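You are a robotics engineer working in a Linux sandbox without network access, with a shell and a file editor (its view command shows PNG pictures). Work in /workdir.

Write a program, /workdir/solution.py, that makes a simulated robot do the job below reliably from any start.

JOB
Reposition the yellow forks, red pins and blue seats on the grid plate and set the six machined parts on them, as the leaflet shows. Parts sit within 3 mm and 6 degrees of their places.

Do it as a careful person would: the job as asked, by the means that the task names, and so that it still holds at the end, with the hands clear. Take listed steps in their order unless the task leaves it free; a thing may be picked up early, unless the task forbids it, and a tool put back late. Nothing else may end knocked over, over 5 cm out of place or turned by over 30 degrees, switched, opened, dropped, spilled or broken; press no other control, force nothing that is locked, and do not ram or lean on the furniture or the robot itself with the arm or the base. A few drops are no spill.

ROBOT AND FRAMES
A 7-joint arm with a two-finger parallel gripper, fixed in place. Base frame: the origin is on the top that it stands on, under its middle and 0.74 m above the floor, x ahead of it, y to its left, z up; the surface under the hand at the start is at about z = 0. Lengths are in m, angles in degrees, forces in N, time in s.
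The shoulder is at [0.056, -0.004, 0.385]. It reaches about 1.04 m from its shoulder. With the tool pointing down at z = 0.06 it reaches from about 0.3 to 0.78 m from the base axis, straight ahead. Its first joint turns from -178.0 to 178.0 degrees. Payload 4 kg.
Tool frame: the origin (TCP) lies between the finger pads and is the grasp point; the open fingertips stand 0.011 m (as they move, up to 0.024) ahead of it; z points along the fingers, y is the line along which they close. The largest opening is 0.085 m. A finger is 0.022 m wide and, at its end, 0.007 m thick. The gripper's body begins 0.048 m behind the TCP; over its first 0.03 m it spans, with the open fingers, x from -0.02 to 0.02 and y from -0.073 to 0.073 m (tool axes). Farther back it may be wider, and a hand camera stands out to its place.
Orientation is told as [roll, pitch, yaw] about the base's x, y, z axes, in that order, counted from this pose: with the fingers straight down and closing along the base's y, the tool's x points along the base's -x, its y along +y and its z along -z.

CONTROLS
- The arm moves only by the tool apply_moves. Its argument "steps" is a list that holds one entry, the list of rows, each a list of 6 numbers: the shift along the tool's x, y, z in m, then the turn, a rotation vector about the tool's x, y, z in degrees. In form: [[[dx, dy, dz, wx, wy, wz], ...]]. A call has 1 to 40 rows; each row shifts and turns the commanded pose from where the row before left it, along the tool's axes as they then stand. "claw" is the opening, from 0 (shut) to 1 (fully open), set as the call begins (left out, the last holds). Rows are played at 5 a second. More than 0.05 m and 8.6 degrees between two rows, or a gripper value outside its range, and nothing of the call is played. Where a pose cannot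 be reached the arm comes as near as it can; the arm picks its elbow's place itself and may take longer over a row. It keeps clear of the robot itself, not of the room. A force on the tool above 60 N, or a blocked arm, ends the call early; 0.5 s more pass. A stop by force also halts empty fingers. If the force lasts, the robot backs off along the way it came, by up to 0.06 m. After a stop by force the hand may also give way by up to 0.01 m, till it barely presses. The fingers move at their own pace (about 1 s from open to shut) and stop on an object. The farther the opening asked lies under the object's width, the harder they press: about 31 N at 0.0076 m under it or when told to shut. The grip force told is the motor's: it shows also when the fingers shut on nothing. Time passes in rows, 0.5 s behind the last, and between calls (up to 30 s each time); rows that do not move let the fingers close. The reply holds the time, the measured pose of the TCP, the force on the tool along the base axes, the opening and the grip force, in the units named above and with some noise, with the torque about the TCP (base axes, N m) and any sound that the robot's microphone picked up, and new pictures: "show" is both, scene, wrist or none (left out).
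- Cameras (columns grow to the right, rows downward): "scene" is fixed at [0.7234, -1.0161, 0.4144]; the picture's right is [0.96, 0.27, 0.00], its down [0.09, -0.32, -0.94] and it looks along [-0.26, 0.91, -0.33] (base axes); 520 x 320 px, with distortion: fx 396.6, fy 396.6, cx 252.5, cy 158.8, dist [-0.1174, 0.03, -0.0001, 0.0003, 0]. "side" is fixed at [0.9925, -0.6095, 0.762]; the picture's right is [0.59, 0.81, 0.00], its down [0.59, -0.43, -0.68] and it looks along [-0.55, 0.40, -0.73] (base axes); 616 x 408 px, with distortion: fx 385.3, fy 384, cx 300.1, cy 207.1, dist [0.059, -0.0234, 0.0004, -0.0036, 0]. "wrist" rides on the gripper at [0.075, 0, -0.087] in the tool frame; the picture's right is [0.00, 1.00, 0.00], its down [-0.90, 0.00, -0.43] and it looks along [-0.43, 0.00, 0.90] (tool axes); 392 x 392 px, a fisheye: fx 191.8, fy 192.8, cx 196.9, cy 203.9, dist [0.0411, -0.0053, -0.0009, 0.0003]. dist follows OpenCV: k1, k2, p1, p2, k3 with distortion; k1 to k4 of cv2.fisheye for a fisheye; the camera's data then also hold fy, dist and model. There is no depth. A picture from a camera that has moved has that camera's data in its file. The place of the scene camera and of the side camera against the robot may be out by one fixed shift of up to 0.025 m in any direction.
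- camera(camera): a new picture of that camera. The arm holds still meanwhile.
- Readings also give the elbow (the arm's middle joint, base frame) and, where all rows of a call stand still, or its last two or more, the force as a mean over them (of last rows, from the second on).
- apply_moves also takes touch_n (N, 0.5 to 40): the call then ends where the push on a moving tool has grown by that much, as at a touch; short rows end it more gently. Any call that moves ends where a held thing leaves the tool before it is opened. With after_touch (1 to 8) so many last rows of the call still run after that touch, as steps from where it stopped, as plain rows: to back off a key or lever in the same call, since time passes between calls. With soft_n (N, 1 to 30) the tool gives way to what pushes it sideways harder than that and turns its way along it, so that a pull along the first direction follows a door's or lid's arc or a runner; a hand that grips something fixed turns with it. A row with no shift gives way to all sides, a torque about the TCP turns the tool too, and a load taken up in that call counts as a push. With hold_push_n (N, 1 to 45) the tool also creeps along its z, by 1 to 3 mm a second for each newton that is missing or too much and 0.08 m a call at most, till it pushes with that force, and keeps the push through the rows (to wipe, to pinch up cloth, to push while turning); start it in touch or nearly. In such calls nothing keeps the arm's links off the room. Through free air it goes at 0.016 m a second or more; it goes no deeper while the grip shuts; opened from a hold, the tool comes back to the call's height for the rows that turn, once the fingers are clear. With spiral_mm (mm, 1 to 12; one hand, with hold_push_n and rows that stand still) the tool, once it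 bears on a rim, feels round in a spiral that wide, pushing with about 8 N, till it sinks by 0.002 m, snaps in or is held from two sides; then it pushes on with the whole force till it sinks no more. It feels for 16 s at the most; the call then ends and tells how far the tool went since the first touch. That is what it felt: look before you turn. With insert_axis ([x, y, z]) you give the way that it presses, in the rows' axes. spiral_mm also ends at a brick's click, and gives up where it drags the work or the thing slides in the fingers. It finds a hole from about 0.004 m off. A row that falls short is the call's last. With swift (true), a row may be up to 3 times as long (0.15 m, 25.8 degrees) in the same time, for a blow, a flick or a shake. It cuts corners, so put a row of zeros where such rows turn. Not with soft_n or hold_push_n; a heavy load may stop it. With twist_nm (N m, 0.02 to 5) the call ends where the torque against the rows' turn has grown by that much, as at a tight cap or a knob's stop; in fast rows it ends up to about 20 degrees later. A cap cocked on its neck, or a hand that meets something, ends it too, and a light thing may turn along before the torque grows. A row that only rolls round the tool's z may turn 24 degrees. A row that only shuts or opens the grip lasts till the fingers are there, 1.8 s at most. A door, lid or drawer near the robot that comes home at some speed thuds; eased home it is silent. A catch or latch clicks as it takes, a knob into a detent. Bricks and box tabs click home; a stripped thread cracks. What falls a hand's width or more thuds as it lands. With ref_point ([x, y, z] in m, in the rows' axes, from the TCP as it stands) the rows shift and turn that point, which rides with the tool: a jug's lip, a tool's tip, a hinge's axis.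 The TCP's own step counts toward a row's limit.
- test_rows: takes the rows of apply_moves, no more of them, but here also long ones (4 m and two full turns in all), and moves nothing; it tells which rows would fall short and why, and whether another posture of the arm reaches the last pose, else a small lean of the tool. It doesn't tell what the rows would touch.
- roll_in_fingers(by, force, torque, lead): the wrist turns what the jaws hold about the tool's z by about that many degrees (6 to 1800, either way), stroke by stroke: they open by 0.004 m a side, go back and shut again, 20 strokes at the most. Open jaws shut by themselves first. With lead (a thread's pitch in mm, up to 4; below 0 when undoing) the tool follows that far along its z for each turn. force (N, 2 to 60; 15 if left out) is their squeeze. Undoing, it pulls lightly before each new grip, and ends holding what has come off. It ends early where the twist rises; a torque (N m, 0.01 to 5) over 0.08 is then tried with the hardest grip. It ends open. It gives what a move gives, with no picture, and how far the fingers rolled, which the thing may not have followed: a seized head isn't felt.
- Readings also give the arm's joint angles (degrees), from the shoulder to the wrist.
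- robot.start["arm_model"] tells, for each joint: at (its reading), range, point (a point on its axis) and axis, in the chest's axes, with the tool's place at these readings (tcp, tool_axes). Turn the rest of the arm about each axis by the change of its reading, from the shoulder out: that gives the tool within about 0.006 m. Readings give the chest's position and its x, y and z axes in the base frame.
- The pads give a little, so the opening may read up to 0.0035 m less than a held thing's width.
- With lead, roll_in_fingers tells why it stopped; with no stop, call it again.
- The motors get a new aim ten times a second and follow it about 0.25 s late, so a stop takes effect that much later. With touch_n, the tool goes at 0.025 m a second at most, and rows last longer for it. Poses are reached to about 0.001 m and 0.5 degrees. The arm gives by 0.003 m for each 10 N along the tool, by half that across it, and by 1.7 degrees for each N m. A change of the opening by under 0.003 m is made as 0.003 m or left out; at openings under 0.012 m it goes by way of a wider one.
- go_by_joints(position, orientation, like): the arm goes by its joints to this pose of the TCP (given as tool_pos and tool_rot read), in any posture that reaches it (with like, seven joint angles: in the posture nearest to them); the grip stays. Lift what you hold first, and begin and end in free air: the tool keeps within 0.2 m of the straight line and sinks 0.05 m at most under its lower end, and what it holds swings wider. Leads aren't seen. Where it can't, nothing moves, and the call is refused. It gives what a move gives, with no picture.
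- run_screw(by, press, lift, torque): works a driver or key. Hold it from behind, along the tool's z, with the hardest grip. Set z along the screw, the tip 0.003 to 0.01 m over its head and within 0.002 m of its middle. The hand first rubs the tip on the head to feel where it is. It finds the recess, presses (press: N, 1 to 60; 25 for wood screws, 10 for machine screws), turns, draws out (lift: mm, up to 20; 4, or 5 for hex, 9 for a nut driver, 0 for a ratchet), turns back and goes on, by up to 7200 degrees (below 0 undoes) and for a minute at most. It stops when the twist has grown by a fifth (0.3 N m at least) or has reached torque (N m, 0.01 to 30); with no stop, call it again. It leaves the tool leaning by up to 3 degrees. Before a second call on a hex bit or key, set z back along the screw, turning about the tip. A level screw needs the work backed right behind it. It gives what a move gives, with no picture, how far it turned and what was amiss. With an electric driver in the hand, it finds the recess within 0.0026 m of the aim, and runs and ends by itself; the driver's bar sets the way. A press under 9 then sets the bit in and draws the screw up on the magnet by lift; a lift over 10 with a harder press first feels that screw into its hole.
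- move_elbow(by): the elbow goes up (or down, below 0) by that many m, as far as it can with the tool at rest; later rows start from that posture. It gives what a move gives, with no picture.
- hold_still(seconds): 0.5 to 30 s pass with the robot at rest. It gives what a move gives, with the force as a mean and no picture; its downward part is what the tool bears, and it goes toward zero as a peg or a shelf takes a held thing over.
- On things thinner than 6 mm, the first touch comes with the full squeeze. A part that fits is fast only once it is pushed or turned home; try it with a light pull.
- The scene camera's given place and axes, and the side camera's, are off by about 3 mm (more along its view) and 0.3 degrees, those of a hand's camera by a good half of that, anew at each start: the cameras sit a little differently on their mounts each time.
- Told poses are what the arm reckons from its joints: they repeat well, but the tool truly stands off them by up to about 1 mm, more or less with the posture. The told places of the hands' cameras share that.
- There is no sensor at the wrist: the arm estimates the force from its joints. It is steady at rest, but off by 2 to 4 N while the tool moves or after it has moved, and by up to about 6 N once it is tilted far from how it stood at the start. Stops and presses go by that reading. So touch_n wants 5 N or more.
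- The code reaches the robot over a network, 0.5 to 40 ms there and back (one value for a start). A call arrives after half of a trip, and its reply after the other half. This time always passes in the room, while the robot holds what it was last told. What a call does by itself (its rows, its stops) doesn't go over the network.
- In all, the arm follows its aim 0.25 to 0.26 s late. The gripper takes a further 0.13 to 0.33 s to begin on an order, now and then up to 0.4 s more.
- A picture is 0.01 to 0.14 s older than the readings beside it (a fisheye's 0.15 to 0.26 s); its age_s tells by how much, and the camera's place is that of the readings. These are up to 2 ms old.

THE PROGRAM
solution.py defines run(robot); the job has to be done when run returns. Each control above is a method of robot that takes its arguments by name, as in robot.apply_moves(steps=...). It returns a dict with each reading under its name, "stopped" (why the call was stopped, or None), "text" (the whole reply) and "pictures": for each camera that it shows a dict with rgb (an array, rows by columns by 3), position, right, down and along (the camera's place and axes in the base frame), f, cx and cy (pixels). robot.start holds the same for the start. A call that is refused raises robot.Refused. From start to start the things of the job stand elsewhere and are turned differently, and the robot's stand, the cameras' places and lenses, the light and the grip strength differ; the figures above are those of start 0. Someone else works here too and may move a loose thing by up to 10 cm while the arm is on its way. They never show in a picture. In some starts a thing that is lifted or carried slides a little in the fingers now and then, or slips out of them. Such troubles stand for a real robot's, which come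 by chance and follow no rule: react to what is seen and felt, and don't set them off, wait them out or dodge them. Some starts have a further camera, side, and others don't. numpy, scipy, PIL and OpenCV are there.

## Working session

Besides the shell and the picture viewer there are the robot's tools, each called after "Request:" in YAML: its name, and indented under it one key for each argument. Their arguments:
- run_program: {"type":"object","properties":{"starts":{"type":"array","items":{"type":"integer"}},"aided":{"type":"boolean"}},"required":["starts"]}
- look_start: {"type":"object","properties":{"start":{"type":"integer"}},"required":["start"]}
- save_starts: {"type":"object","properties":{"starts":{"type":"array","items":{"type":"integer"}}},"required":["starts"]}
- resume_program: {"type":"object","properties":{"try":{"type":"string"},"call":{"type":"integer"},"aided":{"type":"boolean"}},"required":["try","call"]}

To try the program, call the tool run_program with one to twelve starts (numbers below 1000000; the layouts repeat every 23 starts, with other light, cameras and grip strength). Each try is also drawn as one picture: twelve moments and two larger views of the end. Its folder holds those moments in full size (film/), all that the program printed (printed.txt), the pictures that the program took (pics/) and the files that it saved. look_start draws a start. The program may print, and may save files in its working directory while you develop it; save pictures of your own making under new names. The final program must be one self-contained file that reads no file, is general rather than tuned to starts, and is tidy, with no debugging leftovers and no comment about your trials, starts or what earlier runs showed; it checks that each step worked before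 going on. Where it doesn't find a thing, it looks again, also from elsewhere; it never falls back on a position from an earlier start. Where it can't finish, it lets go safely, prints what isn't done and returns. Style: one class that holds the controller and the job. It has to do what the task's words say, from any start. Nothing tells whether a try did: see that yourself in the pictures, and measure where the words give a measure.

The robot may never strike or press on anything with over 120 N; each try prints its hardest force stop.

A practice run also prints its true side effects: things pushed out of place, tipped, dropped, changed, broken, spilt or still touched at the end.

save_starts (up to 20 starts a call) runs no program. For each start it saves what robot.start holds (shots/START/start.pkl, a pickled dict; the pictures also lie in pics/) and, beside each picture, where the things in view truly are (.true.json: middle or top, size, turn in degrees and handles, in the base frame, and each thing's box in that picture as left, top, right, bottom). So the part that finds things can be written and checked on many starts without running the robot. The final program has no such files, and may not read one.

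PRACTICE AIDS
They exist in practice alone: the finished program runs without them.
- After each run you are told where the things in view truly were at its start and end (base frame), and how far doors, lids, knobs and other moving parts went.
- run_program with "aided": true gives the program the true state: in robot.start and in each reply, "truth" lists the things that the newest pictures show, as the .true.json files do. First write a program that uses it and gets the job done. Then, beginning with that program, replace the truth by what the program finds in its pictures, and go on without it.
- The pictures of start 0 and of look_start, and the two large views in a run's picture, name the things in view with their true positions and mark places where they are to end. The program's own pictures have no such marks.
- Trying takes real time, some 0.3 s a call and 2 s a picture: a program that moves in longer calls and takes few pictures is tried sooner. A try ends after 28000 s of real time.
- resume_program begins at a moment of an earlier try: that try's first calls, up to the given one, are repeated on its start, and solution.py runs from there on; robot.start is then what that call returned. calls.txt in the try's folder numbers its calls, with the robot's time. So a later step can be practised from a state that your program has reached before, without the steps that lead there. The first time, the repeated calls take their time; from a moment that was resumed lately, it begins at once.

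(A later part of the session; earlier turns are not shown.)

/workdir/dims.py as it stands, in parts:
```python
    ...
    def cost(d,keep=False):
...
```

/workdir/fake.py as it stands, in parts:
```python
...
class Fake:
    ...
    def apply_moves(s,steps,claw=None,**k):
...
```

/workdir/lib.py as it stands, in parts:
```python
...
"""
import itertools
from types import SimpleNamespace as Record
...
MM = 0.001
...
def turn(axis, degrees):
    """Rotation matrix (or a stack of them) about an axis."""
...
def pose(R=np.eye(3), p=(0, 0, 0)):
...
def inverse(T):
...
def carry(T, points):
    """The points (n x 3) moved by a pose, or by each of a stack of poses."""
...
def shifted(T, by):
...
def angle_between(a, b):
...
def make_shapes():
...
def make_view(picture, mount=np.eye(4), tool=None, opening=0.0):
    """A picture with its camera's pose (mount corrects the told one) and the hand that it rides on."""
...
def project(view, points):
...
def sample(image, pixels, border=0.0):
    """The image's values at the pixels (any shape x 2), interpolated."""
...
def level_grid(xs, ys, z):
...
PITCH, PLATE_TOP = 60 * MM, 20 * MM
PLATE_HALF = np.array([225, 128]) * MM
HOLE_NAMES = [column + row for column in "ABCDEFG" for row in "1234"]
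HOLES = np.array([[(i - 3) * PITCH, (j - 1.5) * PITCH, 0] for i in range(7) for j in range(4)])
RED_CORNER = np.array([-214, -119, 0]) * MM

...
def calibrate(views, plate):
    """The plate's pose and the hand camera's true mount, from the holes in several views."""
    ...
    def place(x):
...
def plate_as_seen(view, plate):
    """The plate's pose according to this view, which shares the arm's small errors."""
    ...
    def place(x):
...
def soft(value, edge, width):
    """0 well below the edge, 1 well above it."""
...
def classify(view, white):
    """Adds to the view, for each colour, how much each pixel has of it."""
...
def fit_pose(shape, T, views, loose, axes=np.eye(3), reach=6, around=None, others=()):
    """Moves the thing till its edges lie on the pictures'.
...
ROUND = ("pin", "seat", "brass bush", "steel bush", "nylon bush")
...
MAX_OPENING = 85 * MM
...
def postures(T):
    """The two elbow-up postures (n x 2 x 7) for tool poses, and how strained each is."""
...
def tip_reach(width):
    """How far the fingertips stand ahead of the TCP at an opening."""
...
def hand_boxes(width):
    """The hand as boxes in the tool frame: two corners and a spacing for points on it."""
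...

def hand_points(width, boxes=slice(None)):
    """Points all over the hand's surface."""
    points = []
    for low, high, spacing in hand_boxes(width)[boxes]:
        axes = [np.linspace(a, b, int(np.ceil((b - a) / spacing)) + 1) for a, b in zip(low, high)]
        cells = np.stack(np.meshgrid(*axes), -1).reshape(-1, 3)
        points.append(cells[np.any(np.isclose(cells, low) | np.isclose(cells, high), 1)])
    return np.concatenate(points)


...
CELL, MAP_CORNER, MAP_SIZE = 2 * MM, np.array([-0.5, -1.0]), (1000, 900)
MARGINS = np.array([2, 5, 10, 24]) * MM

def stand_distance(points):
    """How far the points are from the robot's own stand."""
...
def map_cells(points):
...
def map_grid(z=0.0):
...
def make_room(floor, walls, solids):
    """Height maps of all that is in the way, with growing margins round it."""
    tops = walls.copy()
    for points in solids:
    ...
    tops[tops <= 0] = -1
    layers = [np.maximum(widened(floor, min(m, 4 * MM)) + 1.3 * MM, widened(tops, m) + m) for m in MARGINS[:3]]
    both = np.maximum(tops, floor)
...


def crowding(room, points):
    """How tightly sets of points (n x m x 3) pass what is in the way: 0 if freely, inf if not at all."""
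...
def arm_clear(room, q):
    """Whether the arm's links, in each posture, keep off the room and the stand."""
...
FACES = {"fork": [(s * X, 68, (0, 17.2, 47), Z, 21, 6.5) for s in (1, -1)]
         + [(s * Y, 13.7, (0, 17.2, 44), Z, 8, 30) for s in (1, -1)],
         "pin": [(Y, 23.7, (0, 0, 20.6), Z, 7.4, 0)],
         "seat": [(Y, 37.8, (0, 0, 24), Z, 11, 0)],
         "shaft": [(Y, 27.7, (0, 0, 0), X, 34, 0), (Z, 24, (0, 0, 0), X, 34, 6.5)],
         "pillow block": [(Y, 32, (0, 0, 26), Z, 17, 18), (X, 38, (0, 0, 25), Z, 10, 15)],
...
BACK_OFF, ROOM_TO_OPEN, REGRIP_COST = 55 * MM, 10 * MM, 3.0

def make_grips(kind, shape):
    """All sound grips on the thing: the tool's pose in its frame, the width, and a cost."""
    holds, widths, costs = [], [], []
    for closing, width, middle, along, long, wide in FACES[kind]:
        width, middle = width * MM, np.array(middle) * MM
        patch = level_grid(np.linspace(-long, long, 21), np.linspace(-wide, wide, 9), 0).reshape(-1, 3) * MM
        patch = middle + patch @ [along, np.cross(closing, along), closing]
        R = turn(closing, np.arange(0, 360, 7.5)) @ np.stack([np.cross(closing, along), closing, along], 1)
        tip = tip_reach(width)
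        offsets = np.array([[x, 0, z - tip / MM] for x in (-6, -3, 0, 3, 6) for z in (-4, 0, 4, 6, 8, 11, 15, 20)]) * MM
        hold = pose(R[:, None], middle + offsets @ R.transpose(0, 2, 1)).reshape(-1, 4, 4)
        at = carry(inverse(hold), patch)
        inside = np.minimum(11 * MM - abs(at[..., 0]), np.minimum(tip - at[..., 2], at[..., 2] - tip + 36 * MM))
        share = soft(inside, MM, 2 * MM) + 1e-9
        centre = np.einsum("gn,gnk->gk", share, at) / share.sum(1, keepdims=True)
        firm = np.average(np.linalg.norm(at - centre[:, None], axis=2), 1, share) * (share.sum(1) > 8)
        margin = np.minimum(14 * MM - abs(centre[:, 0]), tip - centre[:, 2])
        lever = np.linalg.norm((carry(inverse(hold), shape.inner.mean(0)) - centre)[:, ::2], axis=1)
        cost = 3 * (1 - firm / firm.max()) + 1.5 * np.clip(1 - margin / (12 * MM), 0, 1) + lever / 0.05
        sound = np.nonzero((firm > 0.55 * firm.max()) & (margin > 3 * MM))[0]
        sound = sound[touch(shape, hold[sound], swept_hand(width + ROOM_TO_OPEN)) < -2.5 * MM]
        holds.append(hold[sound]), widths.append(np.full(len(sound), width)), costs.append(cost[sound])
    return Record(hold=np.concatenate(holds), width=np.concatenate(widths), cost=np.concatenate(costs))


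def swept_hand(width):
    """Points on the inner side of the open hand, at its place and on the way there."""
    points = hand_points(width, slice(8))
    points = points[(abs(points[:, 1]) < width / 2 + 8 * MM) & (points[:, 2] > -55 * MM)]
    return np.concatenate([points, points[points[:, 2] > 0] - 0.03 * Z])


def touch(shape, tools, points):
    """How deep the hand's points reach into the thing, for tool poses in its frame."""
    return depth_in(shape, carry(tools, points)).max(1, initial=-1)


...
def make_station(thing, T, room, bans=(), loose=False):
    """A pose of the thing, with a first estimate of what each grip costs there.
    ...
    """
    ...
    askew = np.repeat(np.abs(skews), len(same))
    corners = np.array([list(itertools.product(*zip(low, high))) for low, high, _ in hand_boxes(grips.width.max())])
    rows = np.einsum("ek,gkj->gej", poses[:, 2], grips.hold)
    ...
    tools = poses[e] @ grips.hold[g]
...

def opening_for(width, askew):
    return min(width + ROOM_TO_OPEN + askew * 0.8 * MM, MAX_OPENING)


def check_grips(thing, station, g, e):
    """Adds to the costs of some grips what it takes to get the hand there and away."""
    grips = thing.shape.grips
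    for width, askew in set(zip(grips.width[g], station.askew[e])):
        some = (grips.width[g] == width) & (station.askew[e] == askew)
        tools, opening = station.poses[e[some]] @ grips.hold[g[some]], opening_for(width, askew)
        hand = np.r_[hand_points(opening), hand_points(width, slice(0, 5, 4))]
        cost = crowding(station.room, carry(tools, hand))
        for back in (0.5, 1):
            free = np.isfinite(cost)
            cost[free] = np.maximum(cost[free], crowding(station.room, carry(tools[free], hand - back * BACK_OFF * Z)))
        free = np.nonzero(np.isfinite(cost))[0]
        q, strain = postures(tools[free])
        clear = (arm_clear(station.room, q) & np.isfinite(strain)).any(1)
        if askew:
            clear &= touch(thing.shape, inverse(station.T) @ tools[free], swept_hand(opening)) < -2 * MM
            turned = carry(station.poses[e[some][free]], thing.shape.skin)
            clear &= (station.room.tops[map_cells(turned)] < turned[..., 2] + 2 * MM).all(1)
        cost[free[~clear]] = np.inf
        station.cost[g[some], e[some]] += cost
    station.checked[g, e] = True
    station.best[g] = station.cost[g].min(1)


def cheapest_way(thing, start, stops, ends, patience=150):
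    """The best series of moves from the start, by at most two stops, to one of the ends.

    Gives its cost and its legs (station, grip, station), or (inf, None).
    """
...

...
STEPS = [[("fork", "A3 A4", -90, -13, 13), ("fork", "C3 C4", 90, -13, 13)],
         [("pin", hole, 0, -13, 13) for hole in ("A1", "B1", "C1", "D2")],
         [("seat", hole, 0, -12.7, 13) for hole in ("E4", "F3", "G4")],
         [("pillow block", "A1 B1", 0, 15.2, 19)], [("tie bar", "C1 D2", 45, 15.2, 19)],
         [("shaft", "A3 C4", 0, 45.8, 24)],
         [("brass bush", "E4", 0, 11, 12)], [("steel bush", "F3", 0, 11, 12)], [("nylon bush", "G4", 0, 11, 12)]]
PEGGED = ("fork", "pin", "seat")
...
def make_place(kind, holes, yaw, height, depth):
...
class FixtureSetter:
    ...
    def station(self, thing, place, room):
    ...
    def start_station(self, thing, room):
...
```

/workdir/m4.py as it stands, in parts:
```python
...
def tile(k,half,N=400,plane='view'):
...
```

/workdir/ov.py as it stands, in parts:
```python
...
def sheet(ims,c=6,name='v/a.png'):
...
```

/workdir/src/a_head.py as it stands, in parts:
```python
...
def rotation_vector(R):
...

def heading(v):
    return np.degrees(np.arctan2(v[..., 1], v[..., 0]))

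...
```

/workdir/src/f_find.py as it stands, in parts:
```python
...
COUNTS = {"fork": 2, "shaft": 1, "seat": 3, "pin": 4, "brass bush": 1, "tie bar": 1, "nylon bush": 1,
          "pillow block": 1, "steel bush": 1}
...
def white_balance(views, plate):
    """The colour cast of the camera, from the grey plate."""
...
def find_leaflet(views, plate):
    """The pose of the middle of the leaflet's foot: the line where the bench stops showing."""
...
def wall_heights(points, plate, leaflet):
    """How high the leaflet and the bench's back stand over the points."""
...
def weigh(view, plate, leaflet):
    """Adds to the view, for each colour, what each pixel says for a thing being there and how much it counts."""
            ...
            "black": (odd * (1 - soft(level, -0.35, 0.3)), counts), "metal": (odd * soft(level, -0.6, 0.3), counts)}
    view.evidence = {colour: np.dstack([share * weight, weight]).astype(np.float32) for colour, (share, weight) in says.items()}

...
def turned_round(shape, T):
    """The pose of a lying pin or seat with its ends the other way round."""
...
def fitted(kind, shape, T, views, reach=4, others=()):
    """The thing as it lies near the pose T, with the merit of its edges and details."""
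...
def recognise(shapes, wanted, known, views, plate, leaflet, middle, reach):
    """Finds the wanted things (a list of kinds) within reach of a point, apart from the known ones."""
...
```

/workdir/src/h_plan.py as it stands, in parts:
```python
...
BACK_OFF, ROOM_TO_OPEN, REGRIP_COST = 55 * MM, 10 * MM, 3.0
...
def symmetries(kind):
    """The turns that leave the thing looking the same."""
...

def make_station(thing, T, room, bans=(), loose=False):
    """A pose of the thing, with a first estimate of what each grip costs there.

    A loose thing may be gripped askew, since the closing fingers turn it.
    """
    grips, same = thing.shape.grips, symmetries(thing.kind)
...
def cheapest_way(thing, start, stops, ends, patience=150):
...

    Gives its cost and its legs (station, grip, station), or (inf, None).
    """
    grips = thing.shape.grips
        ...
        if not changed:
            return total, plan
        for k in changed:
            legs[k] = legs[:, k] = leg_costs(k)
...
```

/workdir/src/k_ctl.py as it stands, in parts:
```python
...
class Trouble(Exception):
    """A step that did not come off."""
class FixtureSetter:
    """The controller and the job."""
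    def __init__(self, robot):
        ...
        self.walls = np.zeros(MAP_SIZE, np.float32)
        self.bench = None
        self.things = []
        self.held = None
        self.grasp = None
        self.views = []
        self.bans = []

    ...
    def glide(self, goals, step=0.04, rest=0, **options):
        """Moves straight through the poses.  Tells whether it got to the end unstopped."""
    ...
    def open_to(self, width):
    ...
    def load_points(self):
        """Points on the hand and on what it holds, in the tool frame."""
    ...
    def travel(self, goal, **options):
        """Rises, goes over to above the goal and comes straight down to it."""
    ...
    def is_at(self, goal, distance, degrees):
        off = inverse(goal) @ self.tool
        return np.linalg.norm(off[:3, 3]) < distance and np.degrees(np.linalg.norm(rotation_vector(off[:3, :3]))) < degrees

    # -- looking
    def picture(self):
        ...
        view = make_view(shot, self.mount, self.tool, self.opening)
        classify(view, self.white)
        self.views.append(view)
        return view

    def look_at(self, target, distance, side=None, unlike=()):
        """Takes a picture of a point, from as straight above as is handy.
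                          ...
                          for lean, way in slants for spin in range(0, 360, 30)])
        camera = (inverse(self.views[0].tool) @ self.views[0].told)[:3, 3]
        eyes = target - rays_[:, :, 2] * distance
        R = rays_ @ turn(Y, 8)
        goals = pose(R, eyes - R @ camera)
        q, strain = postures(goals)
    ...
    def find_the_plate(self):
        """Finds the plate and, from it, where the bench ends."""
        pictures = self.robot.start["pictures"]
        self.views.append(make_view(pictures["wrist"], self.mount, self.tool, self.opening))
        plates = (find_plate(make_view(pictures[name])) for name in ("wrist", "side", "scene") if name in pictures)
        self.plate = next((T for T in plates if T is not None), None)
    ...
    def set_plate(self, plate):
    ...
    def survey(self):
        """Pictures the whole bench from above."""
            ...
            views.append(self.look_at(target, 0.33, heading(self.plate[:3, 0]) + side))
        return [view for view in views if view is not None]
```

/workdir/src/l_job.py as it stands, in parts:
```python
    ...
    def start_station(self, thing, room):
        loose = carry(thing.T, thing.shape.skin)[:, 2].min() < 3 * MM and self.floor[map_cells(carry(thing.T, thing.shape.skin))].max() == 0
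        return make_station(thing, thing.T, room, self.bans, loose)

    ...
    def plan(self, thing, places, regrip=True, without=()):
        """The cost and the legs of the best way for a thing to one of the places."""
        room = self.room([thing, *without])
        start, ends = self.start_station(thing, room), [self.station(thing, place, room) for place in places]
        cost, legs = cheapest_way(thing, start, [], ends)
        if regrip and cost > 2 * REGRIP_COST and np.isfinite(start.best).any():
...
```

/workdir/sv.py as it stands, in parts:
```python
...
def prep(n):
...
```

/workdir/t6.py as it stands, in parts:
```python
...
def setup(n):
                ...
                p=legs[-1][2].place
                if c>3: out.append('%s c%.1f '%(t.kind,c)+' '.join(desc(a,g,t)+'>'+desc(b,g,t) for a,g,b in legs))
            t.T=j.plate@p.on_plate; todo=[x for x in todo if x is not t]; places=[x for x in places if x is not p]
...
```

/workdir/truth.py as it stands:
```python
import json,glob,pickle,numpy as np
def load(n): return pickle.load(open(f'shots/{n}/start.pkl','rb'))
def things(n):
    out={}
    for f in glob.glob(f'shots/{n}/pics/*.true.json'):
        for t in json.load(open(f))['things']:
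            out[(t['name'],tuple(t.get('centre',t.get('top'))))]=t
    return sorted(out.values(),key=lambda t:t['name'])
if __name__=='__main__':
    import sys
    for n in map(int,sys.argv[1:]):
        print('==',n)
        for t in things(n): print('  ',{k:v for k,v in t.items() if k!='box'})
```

```bash
cd /workdir && cat > t7.py <<'E'
from t6 import *
def full(t,st):
    g,e=np.nonzero(~st.checked)
    n0=len(g)
    for k in range(0,len(g),300): check_grips(t,st,g[k:k+300],e[k:k+300])
    return n0
def table(t,st):
    n0=full(t,st); G=t.shape.grips; out={}
    for g in np.nonzero(np.isfinite(st.best))[0]:
        T=st.poses[np.argmin(st.cost[g])]@G.hold[g]
        k=(round(G.width[g]*1e3),int(round(angle_between(T[:3,2],-Z)*np.sign(T[2,0]+1e-9))))
        out[k]=min(out.get(k,99),round(st.best[g]+G.cost[g],1))
    print(n0,np.isfinite(st.cost).sum(),sorted(out.items()))
if __name__=='__main__':
    j=setup(1); t=[t for t in j.things if t.kind=='pin' and abs(t.T[2,2])<.5][0]; room=j.room([t])
    table(t,j.start_station(t,room))
    room=make_room(j.floor,j.walls*0,[])
    table(t,make_station(t,shifted(t.T,[-0.2,-0.1,0]),room))
    table(t,j.station(t,make_place(*STEPS[1][1]),room))
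E
python3 t7.py
```

```text
305 147 [((24, -45), np.float64(2.8)), ((24, -38), np.float64(1.3)), ((24, -30), np.float64(1.1)), ((24, -23), np.float64(1.0)), ((24, -15), np.float64(0.6)), ((24, -8), np.float64(0.5)), ((24, 0), np.float64(0.5)), ((24, 7), np.float64(1.0)), ((24, 8), np.float64(1.1)), ((24, 15), np.float64(0.6)), ((24, 23), np.float64(1.0)), ((24, 30), np.float64(1.1)), ((24, 38), np.float64(1.3)), ((24, 45), np.float64(1.7)), ((24, 53), np.float64(1.9)), ((24, 60), np.float64(3.1))]
391 288 [((24, -45), np.float64(1.7)), ((24, -38), np.float64(1.3)), ((24, -30), np.float64(1.1)), ((24, -23), np.float64(0.9)), ((24, -22), np.float64(0.8)), ((24, -15), np.float64(0.6)), ((24, -8), np.float64(0.5)), ((24, -7), np.float64(0.5)), ((24, 0), np.float64(0.5)), ((24, 7), np.float64(0.5)), ((24, 8), np.float64(0.5)), ((24, 15), np.float64(0.6)), ((24, 22), np.float64(0.8)), ((24, 23), np.float64(0.9)), ((24, 30), np.float64(1.1)), ((24, 38), np.float64(1.3)), ((24, 45), np.float64(1.7)), ((24, 53), np.float64(1.9)), ((24, 60), np.float64(2.0)), ((24, 68), np.float64(3.5))]
772 666 [((24, -38), np.float64(2.2)), ((24, -30), np.float64(2.0)), ((24, -23), np.float64(1.9)), ((24, -15), np.float64(1.7)), ((24, -8), np.float64(1.7)), ((24, 0), np.float64(1.1)), ((24, 8), np.float64(1.7)), ((24, 15), np.float64(1.7)), ((24, 23), np.float64(1.9)), ((24, 30), np.float64(2.0)), ((24, 38), np.float64(2.2))]
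```

```bash
cd /workdir && rm -f v/a.png; python3 - <<'E'
from sv import *
ims=[]
for n in (3,6,12):
    pl,vs,lf=prep(n)
    xs=np.arange(-.26,.26,.0005); ys=np.arange(-.16,.16,.0005)
    res=[]
    for z in (0,-0.02):
        g=carry(pl,level_grid(xs,ys,z))
        b=np.max([sample((v.maps['bench']*v.usable).astype(np.float32),project(v,g)) for v in vs],0)
        px=np.percentile(b[abs(ys)<.1],80,axis=0)<.5; py=np.percentile(b[:,abs(xs)<.18],80,axis=1)<.5
        def run(p,c):
            i=len(p)//2; a=i; 
            while a>0 and p[a]: a-=1
            e=i
            while e<len(p)-1 and p[e]: e+=1
            return round(c[a]*1e3,1),round(c[e]*1e3,1)
        res.append((run(px,xs),run(py,ys)))
    print(n,res)
    if n==3:
        g=carry(pl,level_grid(xs[::2],ys[::-2],0)); ims=[sample(vs[k].rgb[...,::-1].copy(),project(vs[k],g)) for k in (0,1)]
sheet(ims,2)
E
```

```text
3 [((np.float64(-221.0), np.float64(220.5)), (np.float64(-126.0), np.float64(127.0))), ((np.float64(-218.5), np.float64(217.0)), (np.float64(-124.0), np.float64(131.0)))]
6 [((np.float64(-221.0), np.float64(220.5)), (np.float64(-126.5), np.float64(126.0))), ((np.float64(-219.0), np.float64(220.0)), (np.float64(-120.0), np.float64(128.5)))]
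12 [((np.float64(-221.0), np.float64(221.0)), (np.float64(-126.0), np.float64(125.5))), ((np.float64(-218.5), np.float64(218.0)), (np.float64(-123.5), np.float64(130.5)))]
```

View /workdir/v/a.png

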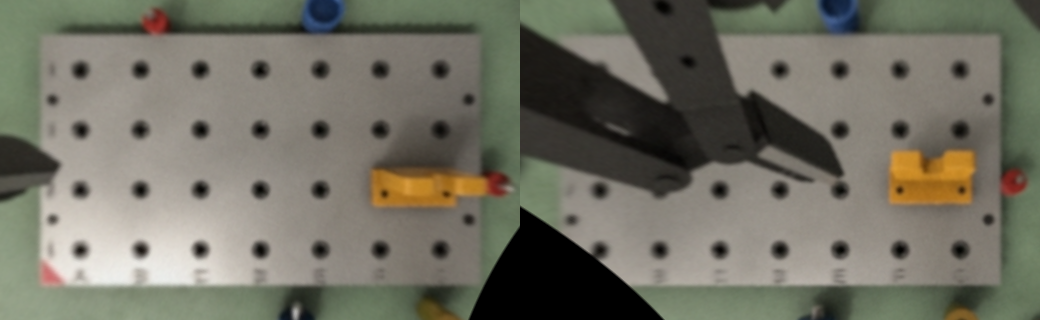

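```bash
cd /workdir && python3 - <<'E'
s=open('/workdir/src/d_plate.py').read()
s=s.replace("np.array([225, 128])","np.array([220, 125])").replace("[-214, -119, 0]","[-213, -118, 0]")
open('/workdir/src/d_plate.py','w').write(s)
s=open('/workdir/src/h_plan.py').read()
i=s.index('def make_grips('); j=s.index('def swept_hand(')
s=s[:i]+'''def make_grips(kind, shape):
    """All sound grips on the thing: the tool's pose in its frame, the width and a cost.

    Grips that differ only by a shift of the pads are one family.
    """
    holds, widths, costs, families = [], [], [], []
    for number, (closing, width, middle, along, long, wide) in enumerate(FACES[kind]):
        width, middle, step = width * MM, np.array(middle) * MM, 2 if kind in ROUND else 3
        patch = level_grid(np.linspace(-long, long, 21), np.linspace(-wide, wide, 5), 0).reshape(-1, 3) * MM
        patch = middle + patch @ [along, np.cross(closing, along), closing]
        R = turn(closing, np.arange(0, 360, 7.5)) @ np.stack([np.cross(closing, along), closing, along], 1)
        tip, side = tip_reach(width), 12 if wide or long > 10 else 8
        offsets = level_grid(np.arange(-side, side + 1, step), np.arange(-6, 22, step), 0)[..., [0, 2, 1]] * MM - tip * Z
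        hold = pose(R[:, None, None], middle + np.einsum("aij,dxj->adxi", R, offsets))
        at = carry(inverse(hold), patch)
        share = soft(np.minimum(11 * MM - abs(at[..., 0]), 18 * MM - abs(at[..., 2] - tip + 18 * MM)), 0.5 * MM, MM) + 1e-9
        centre = np.average(at, -2, np.broadcast_to(share[..., None], at.shape))
        firm = np.average(np.linalg.norm(at - centre[..., None, :], axis=-1), -1, share) * (share.sum(-1) > 4)
        firm = np.minimum(firm / min(firm.max(), 5.5 * MM), 1)
        margin = np.minimum(14 * MM - abs(centre[..., 0]), tip - centre[..., 2])
        lever = np.linalg.norm((carry(inverse(hold), shape.inner.mean(0)) - centre)[..., ::2], axis=-1)
        cost = 3 * (1 - firm) + 1.5 * np.clip(1 - margin / (12 * MM), 0, 1) + lever / 0.05
        sound = (firm > 0.45) & (margin > 3 * MM)
        if kind in ("fork", "pillow block") or len(FACES[kind]) == 1 and kind not in PEGGED:
            sound[sound] = touch(shape, hold[sound], swept_hand(width + ROOM_TO_OPEN)) < -2.5 * MM
        cost[~sound] = np.inf
        sound[:, 1:] &= cost[:, 1:] < np.minimum.accumulate(cost, 1)[:, :-1] - 0.02
        holds.append(hold[sound]), costs.append(cost[sound]), widths.append(np.full(sound.sum(), width))
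        families.append(np.nonzero(sound)[0] + number * len(R))
    hold, width, cost, family = map(np.concatenate, (holds, widths, costs, families))
    _, family = np.unique(family, return_inverse=True)
    heads = [np.argmin(np.where(family == f, cost, np.inf)) for f in range(family.max() + 1)]
    return Record(hold=hold, width=width, cost=cost, family=family, heads=hold[heads])


'''+s[j:]
s=s.replace('''        if kind in ("fork", "pillow block") or len(FACES[kind]) == 1 and kind not in PEGGED:
            sound[sound]''','''        sound[sound]''')
i=s.index('    corners = np.array([list(itertools'); j=s.index('def opening_for(')
s=s[:i]+'''    tools = (poses @ grips.heads[:, None]).reshape(-1, 4, 4)
    lean = angle_between(tools[:, :3, 2], -Z)
    cost = (lean / 50) ** 2 + 2 * tools[:, 2, 1] ** 2 + np.tile(askew, len(grips.heads)) / 8
    cost += np.where(lean < 80, postures(tools @ pose(p=15 * MM * Z))[1].min(1), np.inf) * 0.5
    for ban in bans:
        cost[(np.linalg.norm(tools[:, :3, 3] - ban[:3, 3], axis=1) < 0.04) & (np.sum(tools * ban, (1, 2), where=ROTATION) > 2.96)] = np.inf
    cost = cost.reshape(-1, len(poses))[grips.family]
    up = np.einsum("ek,gkj->jge", poses[:, 2], grips.hold)
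    tips = up[3] + up[2] * tip_reach(grips.width)[:, None] - 11 * MM * abs(up[0]) - grips.width[:, None] / 2 * abs(up[1])
    under = room.floor[map_cells(carry(T, thing.shape.skin))].min()
    cost[tips < under + FLOOR_GAP] = np.inf
    return Record(T=T, poses=poses, askew=askew, room=room, cost=cost, best=cost.min(1), checked=~np.isfinite(cost))


'''+s[j:]
s=s.replace("(np.sum(tools * ban, (1, 2), where=ROTATION) > 2.96)] = np.inf","\n             (np.sum(tools[:, :3, :3] * ban[:3, :3], (1, 2)) > 2.96)] = np.inf").replace("& \n","&\n")
i=s.index('def check_grips('); j=s.index('def cheapest_way(')
s=s[:i]+'''def check_grips(thing, station, g, e):
    """Adds to the costs of some grips what it takes to get the hand there and away."""
    grips, room = thing.shape.grips, station.room
    for width, askew in set(zip(grips.width[g], station.askew[e])):
        some = (grips.width[g] == width) & (station.askew[e] == askew)
        tools, opening = station.poses[e[some]] @ grips.hold[g[some]], opening_for(width, askew)
        q = postures(tools)[0]
        strain = np.max([postures(end)[1] for end in (tools, tools @ pose(p=-BACK_OFF * Z), shifted(tools, 0.03 * Z))], 0)
        strain = np.where(arm_clear(room, q), strain, np.inf).min(1)
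        cost = np.where(np.isfinite(strain), 0.0, np.inf)
        hand = np.r_[hand_points(opening), hand_points(width, slice(0, 5, 4))]
        for points in (hand[::7], hand, hand - 0.4 * BACK_OFF * Z, hand - BACK_OFF * Z):
            free = np.isfinite(cost)
            cost[free] = np.maximum(cost[free], crowding(room, carry(tools[free], points)))
        if askew:
            free = np.nonzero(np.isfinite(cost))[0]
            turned = carry(station.poses[e[some][free]], thing.shape.skin)
            cost[free[(touch(thing.shape, inverse(station.T) @ tools[free], swept_hand(opening)) > -2 * MM)
                      | (room.tops[map_cells(turned)] > turned[..., 2] + 3 * MM).any(1)]] = np.inf
        station.cost[g[some], e[some]] += cost + 0.5 * strain
    station.checked[g, e] = True
    tried = np.zeros((len(grips.heads), len(station.poses)))
    np.add.at(tried, (grips.family[g], e), np.where(np.isfinite(station.cost[g, e]), 0.01, 0.05))
    station.cost += tried[grips.family] * ~station.checked
    station.best = station.cost.min(1)


'''+s[j:]
open('/workdir/src/h_plan.py','w').write(s)
s=open('/workdir/src/g_arm.py').read()
s=s.replace("MARGINS = np.array([2, 5, 10, 24]) * MM","MARGINS, FLOOR_GAP = np.array([2, 5, 10, 24]) * MM, 1.2 * MM").replace("+ 1.3 * MM, widened","+ FLOOR_GAP, widened")
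s=s.replace("def hand_points(width, boxes=slice(None)):","@functools.lru_cache(64)\ndef hand_points(width, boxes=range(12)):").replace("for low, high, spacing in hand_boxes(width)[boxes]:","for low, high, spacing in (hand_boxes(width)[k] for k in boxes):")
open('/workdir/src/g_arm.py','w').write(s)
s=open('/workdir/src/h_plan.py').read()
s=s.replace("slice(8)","range(8)").replace("slice(0, 5, 4)","(0, 4)")
open('/workdir/src/h_plan.py','w').write(s)
s=open('/workdir/src/a_head.py').read()
s=s.replace("import itertools","import functools\nimport itertools")
open('/workdir/src/a_head.py','w').write(s)
E
python3 build.py; export OMP_NUM_THREADS=1 OPENBLAS_NUM_THREADS=1; python3 - <<'E'
from lib import *
import time
t=time.time(); S=make_shapes(); print(time.time()-t)
for k,s in S.items(): print(k,len(s.grips.cost),s.grips.cost.min().round(2),s.grips.cost.max().round(2),{round(w*1e3):int((s.grips.width==w).sum()) for w in set(s.grips.width)})
E
sed -i 's/if c>3: out/if c>4.5: out/' t6.py; (python3 t6.py $(seq 0 2 22) > o1 2>&1 & python3 t6.py $(seq 1 2 21) >o2 2>&1; wait); cat o1 o2
```

```text
5.913639307022095
fork 5706 0.09 2.99 {68: 3534, 14: 2172}
pin 2272 0.0 2.79 {24: 2272}
seat 2986 0.01 2.89 {38: 2986}
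shaft 4683 0.0 2.92 {28: 1944, 24: 2739}
pillow block 3990 0.01 2.82 {32: 2824, 38: 1166}
tie bar 6169 0.0 2.74 {22: 2989, 15: 3180}
brass bush 1826 0.26 2.34 {34: 1826}
steel bush 1826 0.26 2.34 {34: 1826}
nylon bush 1826 0.26 2.34 {34: 1826}
0 6s pin c12.5 29/3.3>30/0.4 22/0.2>67/2.0
2 7s fork c5.5 37/0.6>52/1.1 0/0.0>0/0.0 | seat c6.2 15/0.6>15/0.1 44/0.8>45/0.8
4 10s fork c9.4 12/0.3>14/0.1 60/1.5>52/1.1 0/0.0>0/0.0 | pin c8.3 29/0.6>30/0.4 22/0.2>67/1.8 | seat c5.7 0/0.0>0/0.0 44/0.8>45/0.8
6 6s fork c7.0 0/0.5>0/0.0 59/1.4>30/0.6 | pin c7.3 0/0.5>0/0.0 22/0.2>67/1.8 | seat c5.7 0/0.0>0/0.0 44/0.8>45/0.8
8 7s seat c5.7 0/0.0>0/0.0 44/0.8>45/0.8
10 6s seat c5.8 15/0.1>15/0.1 44/0.8>45/0.9
12 7s fork c4.9 14/0.2>75/3.3 | pin c7.3 0/0.4>0/0.0 22/0.2>67/1.8 | seat c7.6 21/1.4>15/0.1 44/0.8>45/0.9
14 7s 
16 7s pin c8.5 15/0.7>0/0.2 22/0.2>67/1.8 | shaft c5.4 22k/3.8>22/0.2
18 6s pin c7.1 0/0.0>0/0.0 29/0.4>60/1.4 | seat c7.3 33/3.0>60/1.5
20 15s fork c5.9 29/0.4>59/1.4 0/0.0>0/0.0 | pin c6.8 0/0.0>0/0.0 22/0.2>67/1.8 | FAIL shaft [0.7  0.12 0.01] tilt 0
22 12s fork c8.7 0/2.0>0/0.0 59/1.4>30/0.9 | pin c4.8 15/0.6>75/2.3 | seat c5.7 7/0.0>7/0.0 44/0.8>45/0.8 | seat c6.0 22/0.2>22/0.2 44/0.8>45/0.9
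1 6s pin c6.8 0/0.0>0/0.0 22/0.2>67/1.8
3 8s fork c6.6 14k/2.3>75/2.9 | FAIL pin [0.15 0.41 0.01] tilt 90
5 12s fork c7.6 22/0.7>22/0.2 59/1.4>30/0.4 | pin c6.8 14/2.5>75/2.8 | pin c8.0 22/0.2>22/0.2 29/0.4>60/1.4 | seat c5.7 0/0.0>0/0.0 44/0.8>45/0.8 | shaft c9.2 59/3.1>59/1.4 0/0.0>0/0.0
7 6s FAIL pin [0.36 0.16 0.01] tilt 90 | seat c6.4 16/0.2>7/0.0 44/0.8>45/0.8 | shaft c6.3 44k/3.8>44/1.3
9 6s FAIL fork [0.95 0.08 0.02] tilt 117 | pin c7.6 0/0.5>0/0.0 29/0.4>60/1.4 | seat c6.5 21/0.3>15/0.1 44/0.8>45/0.8
11 8s pin c6.8 0/0.0>0/0.0 22/0.2>67/1.8 | pin c9.1 7/2.1>7/0.0 22/0.2>67/1.8 | seat c6.7 15/0.7>0/0.0 44/0.8>45/0.9
13 8s seat c7.1 21/0.9>15/0.1 45/0.8>45/0.9
15 7s seat c6.2 15/0.3>15/0.1 44/0.8>45/1.0
17 5s FAIL fork [0.54 0.11 0.02] tilt 89 | pin c8.0 14/0.6>15/0.1 22/0.2>67/1.8
19 6s 
21 7s fork c4.7 37/1.3>75/2.4 | pin c7.0 0/0.0>0/0.0 22/0.2>67/1.8 | seat c5.7 7/0.0>7/0.0 44/0.8>45/0.8 | shaft c4.6 36k/2.4>37/1.1
```

```bash
cd /workdir && python3 - <<'E'
s=open('/workdir/src/h_plan.py').read()
s=s.replace('''def make_station(thing, T, room, bans=(), loose=False):
    """A pose of the thing, with a first estimate of what each grip costs there.

    A loose thing may be gripped askew, since the closing fingers turn it.
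    """''','''def make_station(thing, T, room, bans, loose=False, hand=None):
    """A pose of the thing, with a first estimate of what each grip costs there.

    A loose thing may be gripped askew, since the closing fingers turn it.
    Grips like the hand's present pose are preferred, those like a ban barred.
    """''')
s=s.replace('''    for ban in bans:
        cost[(np.linalg.norm(tools[:, :3, 3] - ban[:3, 3], axis=1) < 0.04) &
             (np.sum(tools[:, :3, :3] * ban[:3, :3], (1, 2)) > 2.96)] = np.inf
''','''    if hand is not None:
        cost += 0.7 * np.minimum(twist(tools, hand) / 15, 1)
    for ban in bans:
        cost[(np.linalg.norm(tools[:, :3, 3] - ban[:3, 3], axis=1) < 0.04) & (twist(tools, ban) < 12)] = np.inf
''')
s=s.replace('''    Gives its cost and its legs (station, grip, station), or (inf, None).
''','''    Gives its cost and its first move, or (inf, None).
''')
s=s.replace('''            return total, plan
''','''            a, g, b = plan[0]
            i, j = np.argmin(a.cost[g]), np.argmin(b.cost[g])
            return total, Record(pick=a.poses[i] @ grips.hold[g], hold=grips.hold[g], width=grips.width[g], askew=a.askew[i],
                                 opening=opening_for(grips.width[g], a.askew[i]), goal=b.poses[j], place=b.place,
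                                 legs=plan)
''')
open('/workdir/src/h_plan.py','w').write(s)
s=open('/workdir/src/a_head.py').read()
s=s.replace('''def heading(v):''','''def twist(A, B):
    """The angle by which two poses differ."""
    return np.degrees(np.arccos(np.clip((np.sum(A[..., :3, :3] * B[..., :3, :3], (-1, -2)) - 1) / 2, -1, 1)))


def heading(v):''')
open('/workdir/src/a_head.py','w').write(s)
s=open('/workdir/src/k_ctl.py').read()
s=s.replace('''        off = inverse(goal) @ self.tool
        return np.linalg.norm(off[:3, 3]) < distance and np.degrees(np.linalg.norm(rotation_vector(off[:3, :3]))) < degrees
''','''        return np.linalg.norm((goal - self.tool)[:3, 3]) < distance and twist(goal, self.tool) < degrees
''')
s=s.replace('''        classify(view, self.white)
        self.views.append(view)
        return view
''','''        classify(view, self.white)
        if self.leaflet is not None:
            weigh(view, self.plate, self.leaflet)
        return view
''')
s=s.replace("camera = (inverse(self.views[0].tool) @ self.views[0].told)[:3, 3]\n        eyes","eyes").replace("eyes - R @ camera","eyes - R @ self.camera")
s=s.replace("        self.views.append(make_view(pictures[\"wrist\"], self.mount, self.tool, self.opening))\n","")
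s=s.replace("        self.views = []\n","        self.camera = carry(inverse(self.tool), robot.start[\"pictures\"][\"wrist\"][\"position\"])\n")
s=s.replace("        self.bench = None\n","        self.leaflet = None\n")
s=s.replace("rays_","frames")
s=s.replace('''        return [view for view in views if view is not None]

''','''        return [view for view in views if view is not None]

    def take_stock(self):
        """Measures the plate, the camera, the leaflet and every thing on the bench."""
        self.find_the_plate()
        views = self.survey()
        plate = next((T for T in map(find_plate, views) if T is not None), self.plate)
        plate, self.mount = calibrate(views, plate)
        self.set_plate(plate)
        self.white = white_balance(views, plate)
        for view in views:
            view.T = view.told @ self.mount
            classify(view, self.white)
        self.leaflet = find_leaflet(views, plate)
        if self.leaflet is None:
            raise Trouble("the leaflet was not found")
        self.walls = wall_heights(map_grid(), plate, self.leaflet)
        for view in views:
            weigh(view, plate, self.leaflet)
        self.discover(views, plate[:3, 3], 0.62)

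    def missing(self):
        return [kind for kind, count in COUNTS.items() for _ in range(count - sum(t.kind == kind for t in self.things))]

    def discover(self, views, middle, reach):
        """Adds to the known things those missing ones that the views show near a point."""
        self.things += recognise(self.shapes, self.missing(), self.things, views, self.plate, self.leaflet, middle, reach)

    def search(self, spot, views=()):
        """Looks for missing things round a spot from several sides, then over the whole bench."""
        views = list(views)
        self.walls, walls = np.maximum(self.walls, 0.08), self.walls
        try:
            for distance in (0.24, 0.24, 0.32, 0.32):
                view = self.look_at(spot * [1, 1, 0] + PLATE_TOP * Z, distance, unlike=views)
                views += [view] * (view is not None)
                if len(views) > 1:
                    self.discover(views, spot, distance * 0.8)
                if not self.missing():
                    return
            self.discover(self.survey(), self.plate[:3, 3], 0.62)
        finally:
            self.walls = walls

    def neighbours(self, thing):
        return [(t.shape, t.T) for t in self.things if t is not thing and np.linalg.norm((t.T - thing.T)[:3, 3]) < 0.15]

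    def confirm(self, thing, view, reach=6):
        """Measures the thing anew in a close view.  If it isn't there, it is searched for."""
        starts = [thing.T]
        if thing.kind in ("pin", "seat") and abs(thing.T[2, 2]) < 0.5:
            starts.append(turned_round(thing.shape, thing.T))
        best = max((fitted(thing.kind, thing.shape, T, [view], reach, self.neighbours(thing)) for T in starts),
                   key=lambda fit: fit.merit)
        if best.quality > 0.45:
            thing.T = best.T
            return True
        self.lose(thing, [view])
        return False

    def lose(self, thing, views=()):
        self.things = [t for t in self.things if t is not thing]
        self.search(carry(thing.T, thing.shape.middle), views)

''')
open('/workdir/src/k_ctl.py','w').write(s)
s=open('/workdir/src/l_job.py').read()
s=s.replace('''        loose = carry(thing.T, thing.shape.skin)[:, 2].min() < 3 * MM and self.floor[map_cells(carry(thing.T, thing.shape.skin))].max() == 0
        return make_station(thing, thing.T, room, self.bans, loose)''','''        loose = self.floor[map_cells(carry(thing.T, thing.shape.inner))].max() == 0
        return make_station(thing, thing.T, room, self.bans, loose, self.tool)''')
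s=s.replace("The cost and the legs of","The cost and the first move of").replace("cost, legs","cost, move")
s+='''    # -- handling

    def holds(self, width):
        return -4.5 * MM < self.opening - width < 3 * MM

    def pick(self, thing, move):
        """Grips the thing from the pose over it and lifts it clear."""
        near = move.pick @ pose(p=-14 * MM * Z)
        self.glide([move.pick @ pose(p=-BACK_OFF * Z), near], step=0.012, claw=move.opening / MAX_OPENING)
        self.glide([move.pick], step=0.005, touch_n=10)
        if not self.is_at(move.pick, 3.5 * MM, 3):
            self.bans.append(move.pick)
            self.withdraw(move.opening)
            raise Trouble(f"the hand did not get down to the {thing.kind}")
        tool = self.tool
        self.open_to(0)
        if not self.holds(move.width):
            self.withdraw(move.opening)
            raise Trouble(f"the grip on the {thing.kind} failed")
        off = carry(inverse(move.pick), tool[:3, 3]) * [1, 0, 1]
        self.held, self.grasp = thing, inverse(move.hold @ pose(p=off))
        self.glide([shifted(self.tool, 18 * MM * Z)], step=0.01)
        rise = np.concatenate([carry(shifted(self.tool, h * Z), self.load_points()) for h in (0.02, 0.04, 0.06, 0.09)])
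        if stand_distance(rise).min() < 6 * MM:
            self.glide([self.tool @ pose(p=-BACK_OFF * Z)], step=0.015)

    def withdraw(self, opening):
        """Opens the fingers and draws them back."""
        self.open_to(opening)
        self.held = None
        self.glide([self.tool @ pose(p=-BACK_OFF * Z)], step=0.02, rest=1)

    def measure_grasp(self, view):
        """Sees how the thing sits in the fingers."""
        thing, T = self.held, self.tool @ self.grasp
        fits = [fit_pose(thing.shape, T, [view], (4, 0.5, 4, 1.2, 6, 1.2), self.tool[:3, :3], 6)]
        if fits[0][1] < 0.6:
            pivot = self.tool @ pose(p=10 * MM * Z)
            starts = [shifted(pivot @ pose(turn(Y, angle)) @ inverse(pivot) @ T, -drop * Z)
                      for angle in (-25, -12, 0, 12, 25) for drop in (0, 5 * MM, 10 * MM)]
            fits += [fit_pose(thing.shape, start, [view], (4, 1, 4, 3, 8, 3), self.tool[:3, :3], 6) for start in starts]
        T, quality = max(fits, key=lambda fit: fit[1])
        if quality > 0.3:
            self.grasp = inverse(self.tool) @ T
        return quality

    def aim(self, move, view):
        """The tool's pose that sets the held thing on its place, going by this view."""
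        goal = move.goal
        if move.place.on_plate is not None:
            goal = plate_as_seen(view, self.plate) @ inverse(self.plate) @ goal
        T = self.tool @ self.grasp
        axis = {"shaft": X, **dict.fromkeys(ROUND, Z)}.get(self.held.kind)
        if axis is not None and (move.place.on_plate is not None or axis is Z):
            spins = pose(turn(axis, np.arange(-40, 40, 0.25) * (1 if axis is Z else 0.1)))
            goal = goal @ spins[np.argmin(twist(goal @ spins, T))]
        return goal @ inverse(self.grasp)

    def push_home(self, home, depth):
        """Slides the held thing down onto its place.  Tells whether it got there."""
        self.glide([shifted(home, (depth + 3 * MM) * Z)], step=0.01)
        self.glide([shifted(home, (depth - 2 * MM) * Z), shifted(home, -3 * MM * Z)], step=0.003, touch_n=15)
        if self.tool[2, 3] - home[2, 3] > 2.5 * MM and self.opening > 5 * MM:
            self.reading = self.robot.apply_moves(steps=[[[0.0] * 6] * 5], hold_push_n=10, spiral_mm=4,
                                                  insert_axis=(-self.tool[2, :3]).tolist())
        return self.tool[2, 3] - home[2, 3] < 2.5 * MM

    def put(self, thing, move):
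        """Carries the held thing to its place, sets it there and lets go."""
        over = (move.place.depth + 12 * MM) * Z
        self.travel(shifted(move.goal @ inverse(self.grasp), over))
        for _ in range(5):
            if not self.holds(move.width):
                break
            view = self.picture()
            self.measure_grasp(view)
            home = self.aim(move, view)
            if self.is_at(shifted(home, over), 5 * MM, 5) and self.push_home(home, move.place.depth):
                thing.T = self.tool @ self.grasp
                self.glide([shifted(self.tool, MM * Z)])
                self.withdraw(move.width + ROOM_TO_OPEN)
                return
            self.glide([shifted(self.tool, max(0, home[2, 3] + over[2] - self.tool[2, 3]) * Z), shifted(home, over)],
                       step=0.01, rest=1)
        raise Trouble(f"the {thing.kind} did not go onto its place")

    # -- the job

    def sits(self, thing, place):
        """Whether the thing is on the place."""
        if thing.kind != place.kind:
            return False
        goals = self.plate @ place.on_plate @ symmetries(thing.kind)
        off = np.linalg.norm(carry(goals, thing.shape.middle) - carry(thing.T, thing.shape.middle), axis=1)
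        if thing.kind in (*ROUND, "shaft"):
            axis = 0 if thing.kind == "shaft" else 2
            turned = angle_between(goals[:, :3, axis], thing.T[:3, axis])
        else:
            turned = twist(goals, thing.T)
        return bool(np.any((off < 2.8 * MM) & (turned < 5.5)))

    def bring(self, thing, places):
        """Makes the first move of the thing's way to one of the places."""
        seen = False
        for _ in range(5):
            _, move = self.plan(thing, places)
            if move is None:
                raise Trouble(f"no grip was found for the {thing.kind}")
            hover = move.pick @ pose(p=-BACK_OFF * Z)
            if seen and self.is_at(hover, 15 * MM, 16):
                self.pick(thing, move)
                self.put(thing, move)
                self.confirm(thing, self.picture())
                return
            self.travel(hover, claw=move.opening / MAX_OPENING)
            seen = self.confirm(thing, self.picture())
            if not seen:
                return

    def do_step(self, places):
        for _ in range(4 * len(places) + 2):
            todo = [p for p in places if not any(self.sits(t, p) for t in self.things)]
            spare = [t for t in self.things if t.kind == places[0].kind and not any(self.sits(t, p) for p in places)]
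            if not todo or not spare:
                return
            costs = np.array([self.plan(thing, todo, regrip=False)[0] for thing in spare])
            direct = costs < 2 * REGRIP_COST
            self.bring(spare[np.argmax(np.where(direct, costs, -1))], todo)

    def work(self):
        self.take_stock()
        for step in STEPS:
            self.do_step([make_place(*row) for row in step])

'''
open('/workdir/src/l_job.py','w').write(s)
E
cat > x_dbg.py <<'E'
def run(robot):
    import pickle,time,traceback
    np.set_printoptions(precision=1,suppress=True,linewidth=200)
    LOG=[]
    class Proxy:
        Refused=robot.Refused; start=robot.start; n=0
        def __getattr__(s,k):
            def f(**a):
                Proxy.n+=1
                try: r=getattr(robot,k)(**a)
                except robot.Refused as e: say('REFUSED',k,str(e)[:200]); raise
                if r.get('stopped') and 'touch' not in str(r['stopped']): say('STOP',k,str(r['stopped'])[:150])
                if 'short' in r.get('text',''): say('SHORT',r['text'][:200].replace('\n',' '))
                if 'sound' in r.get('text',''): say('SOUND',[l for l in r['text'].split('\n') if 'sound' in l])
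                if r.get('truth'): j.truth=r['truth']
                return r
            return f
    def say(*a): print('[%d t%.0f]'%(Proxy.n,j.reading['time_s']),*a,flush=True)
    def terr(kind,shape,T):
        c=carry(T,shape.middle); tt=[t for t in getattr(j,'truth',[]) if 'centre' in t and kind.split()[-1] in t['name']]
        if not tt: return ''
        t=min(tt,key=lambda t:np.linalg.norm(c-t['centre'])); return 'err %s tilt %.0f/%s'%((c-t['centre'])*1e3,angle_between(T[:3,2],Z),t.get('tilt'))
    def keep(tag,kind,T,view,**k): LOG.append(dict(tag=tag,n=Proxy.n,kind=kind,T=T,view={a:b for a,b in vars(view).items() if a not in('maps','image','evidence','usable','level')},**k))
    class J(FixtureSetter):
        def picture(s):
            s.last=FixtureSetter.picture(s); return s.last
        def confirm(s,thing,view,*a,**k):
            T0=thing.T; f=fitted(thing.kind,thing.shape,T0,[view],6,s.neighbours(thing)); keep('confirm',thing.kind,T0,view,others=[(t.kind,t.T) for t in s.things if t is not thing])
            say('confirm',thing.kind,'q %.2f moved %.1f %.1f'%(f.quality,np.linalg.norm(carry(f.T,thing.shape.middle)-carry(T0,thing.shape.middle))*1e3,twist(f.T,T0)),terr(thing.kind,thing.shape,f.T))
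            return FixtureSetter.confirm(s,thing,view,*a,**k)
        def pick(s,thing,move):
            say('PICK',thing.kind,thing.T[:3,3]*1e3,'tilt %.0f w %.0f skew %d legs %d ->'%(angle_between(move.pick[:3,2],-Z),move.width*1e3,move.askew,len(move.legs)),getattr(move.place,'holes','bench'),'tilt %.0f'%angle_between((move.goal@move.hold)[:3,2],-Z))
            return FixtureSetter.pick(s,thing,move)
        def measure_grasp(s,view):
            g=s.grasp; keep('grasp',s.held.kind,s.tool@g,view); q=FixtureSetter.measure_grasp(s,view); m=s.held.shape.middle
            say('grasp q %.2f w %.1f'%(q,s.opening*1e3),(carry(s.grasp,m)-carry(g,m))*1e3,np.degrees(rotation_vector(s.grasp[:3,:3]@g[:3,:3].T)),terr(s.held.kind,s.held.shape,s.tool@s.grasp)); return q
        def push_home(s,home,depth):
            t=s.reading['time_s']; r=FixtureSetter.push_home(s,home,depth)
            say('push',r,'%.1fs'%(s.reading['time_s']-t),(s.tool-home)[:3,3]*1e3,'F',np.array(s.reading['force'])); return r
        def search(s,*a,**k):
            say('SEARCH',s.missing()); FixtureSetter.search(s,*a,**k); say('searched; missing',s.missing())
    j=J(Proxy()); t0=time.time()
    try: j.work()
    except Exception: traceback.print_exc(file=__import__('sys').stdout)
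    say('END real %.0f cpu %.0f'%(time.time()-t0,time.process_time()))
    if j.plate is not None:
        pickle.dump(dict(log=LOG,plate=j.plate,leaflet=j.leaflet,white=j.white,things=[(t.kind,t.T) for t in j.things]),open('log.pkl','wb'))
E
python3 build.py x_dbg.py
```

```text
(no output)
```

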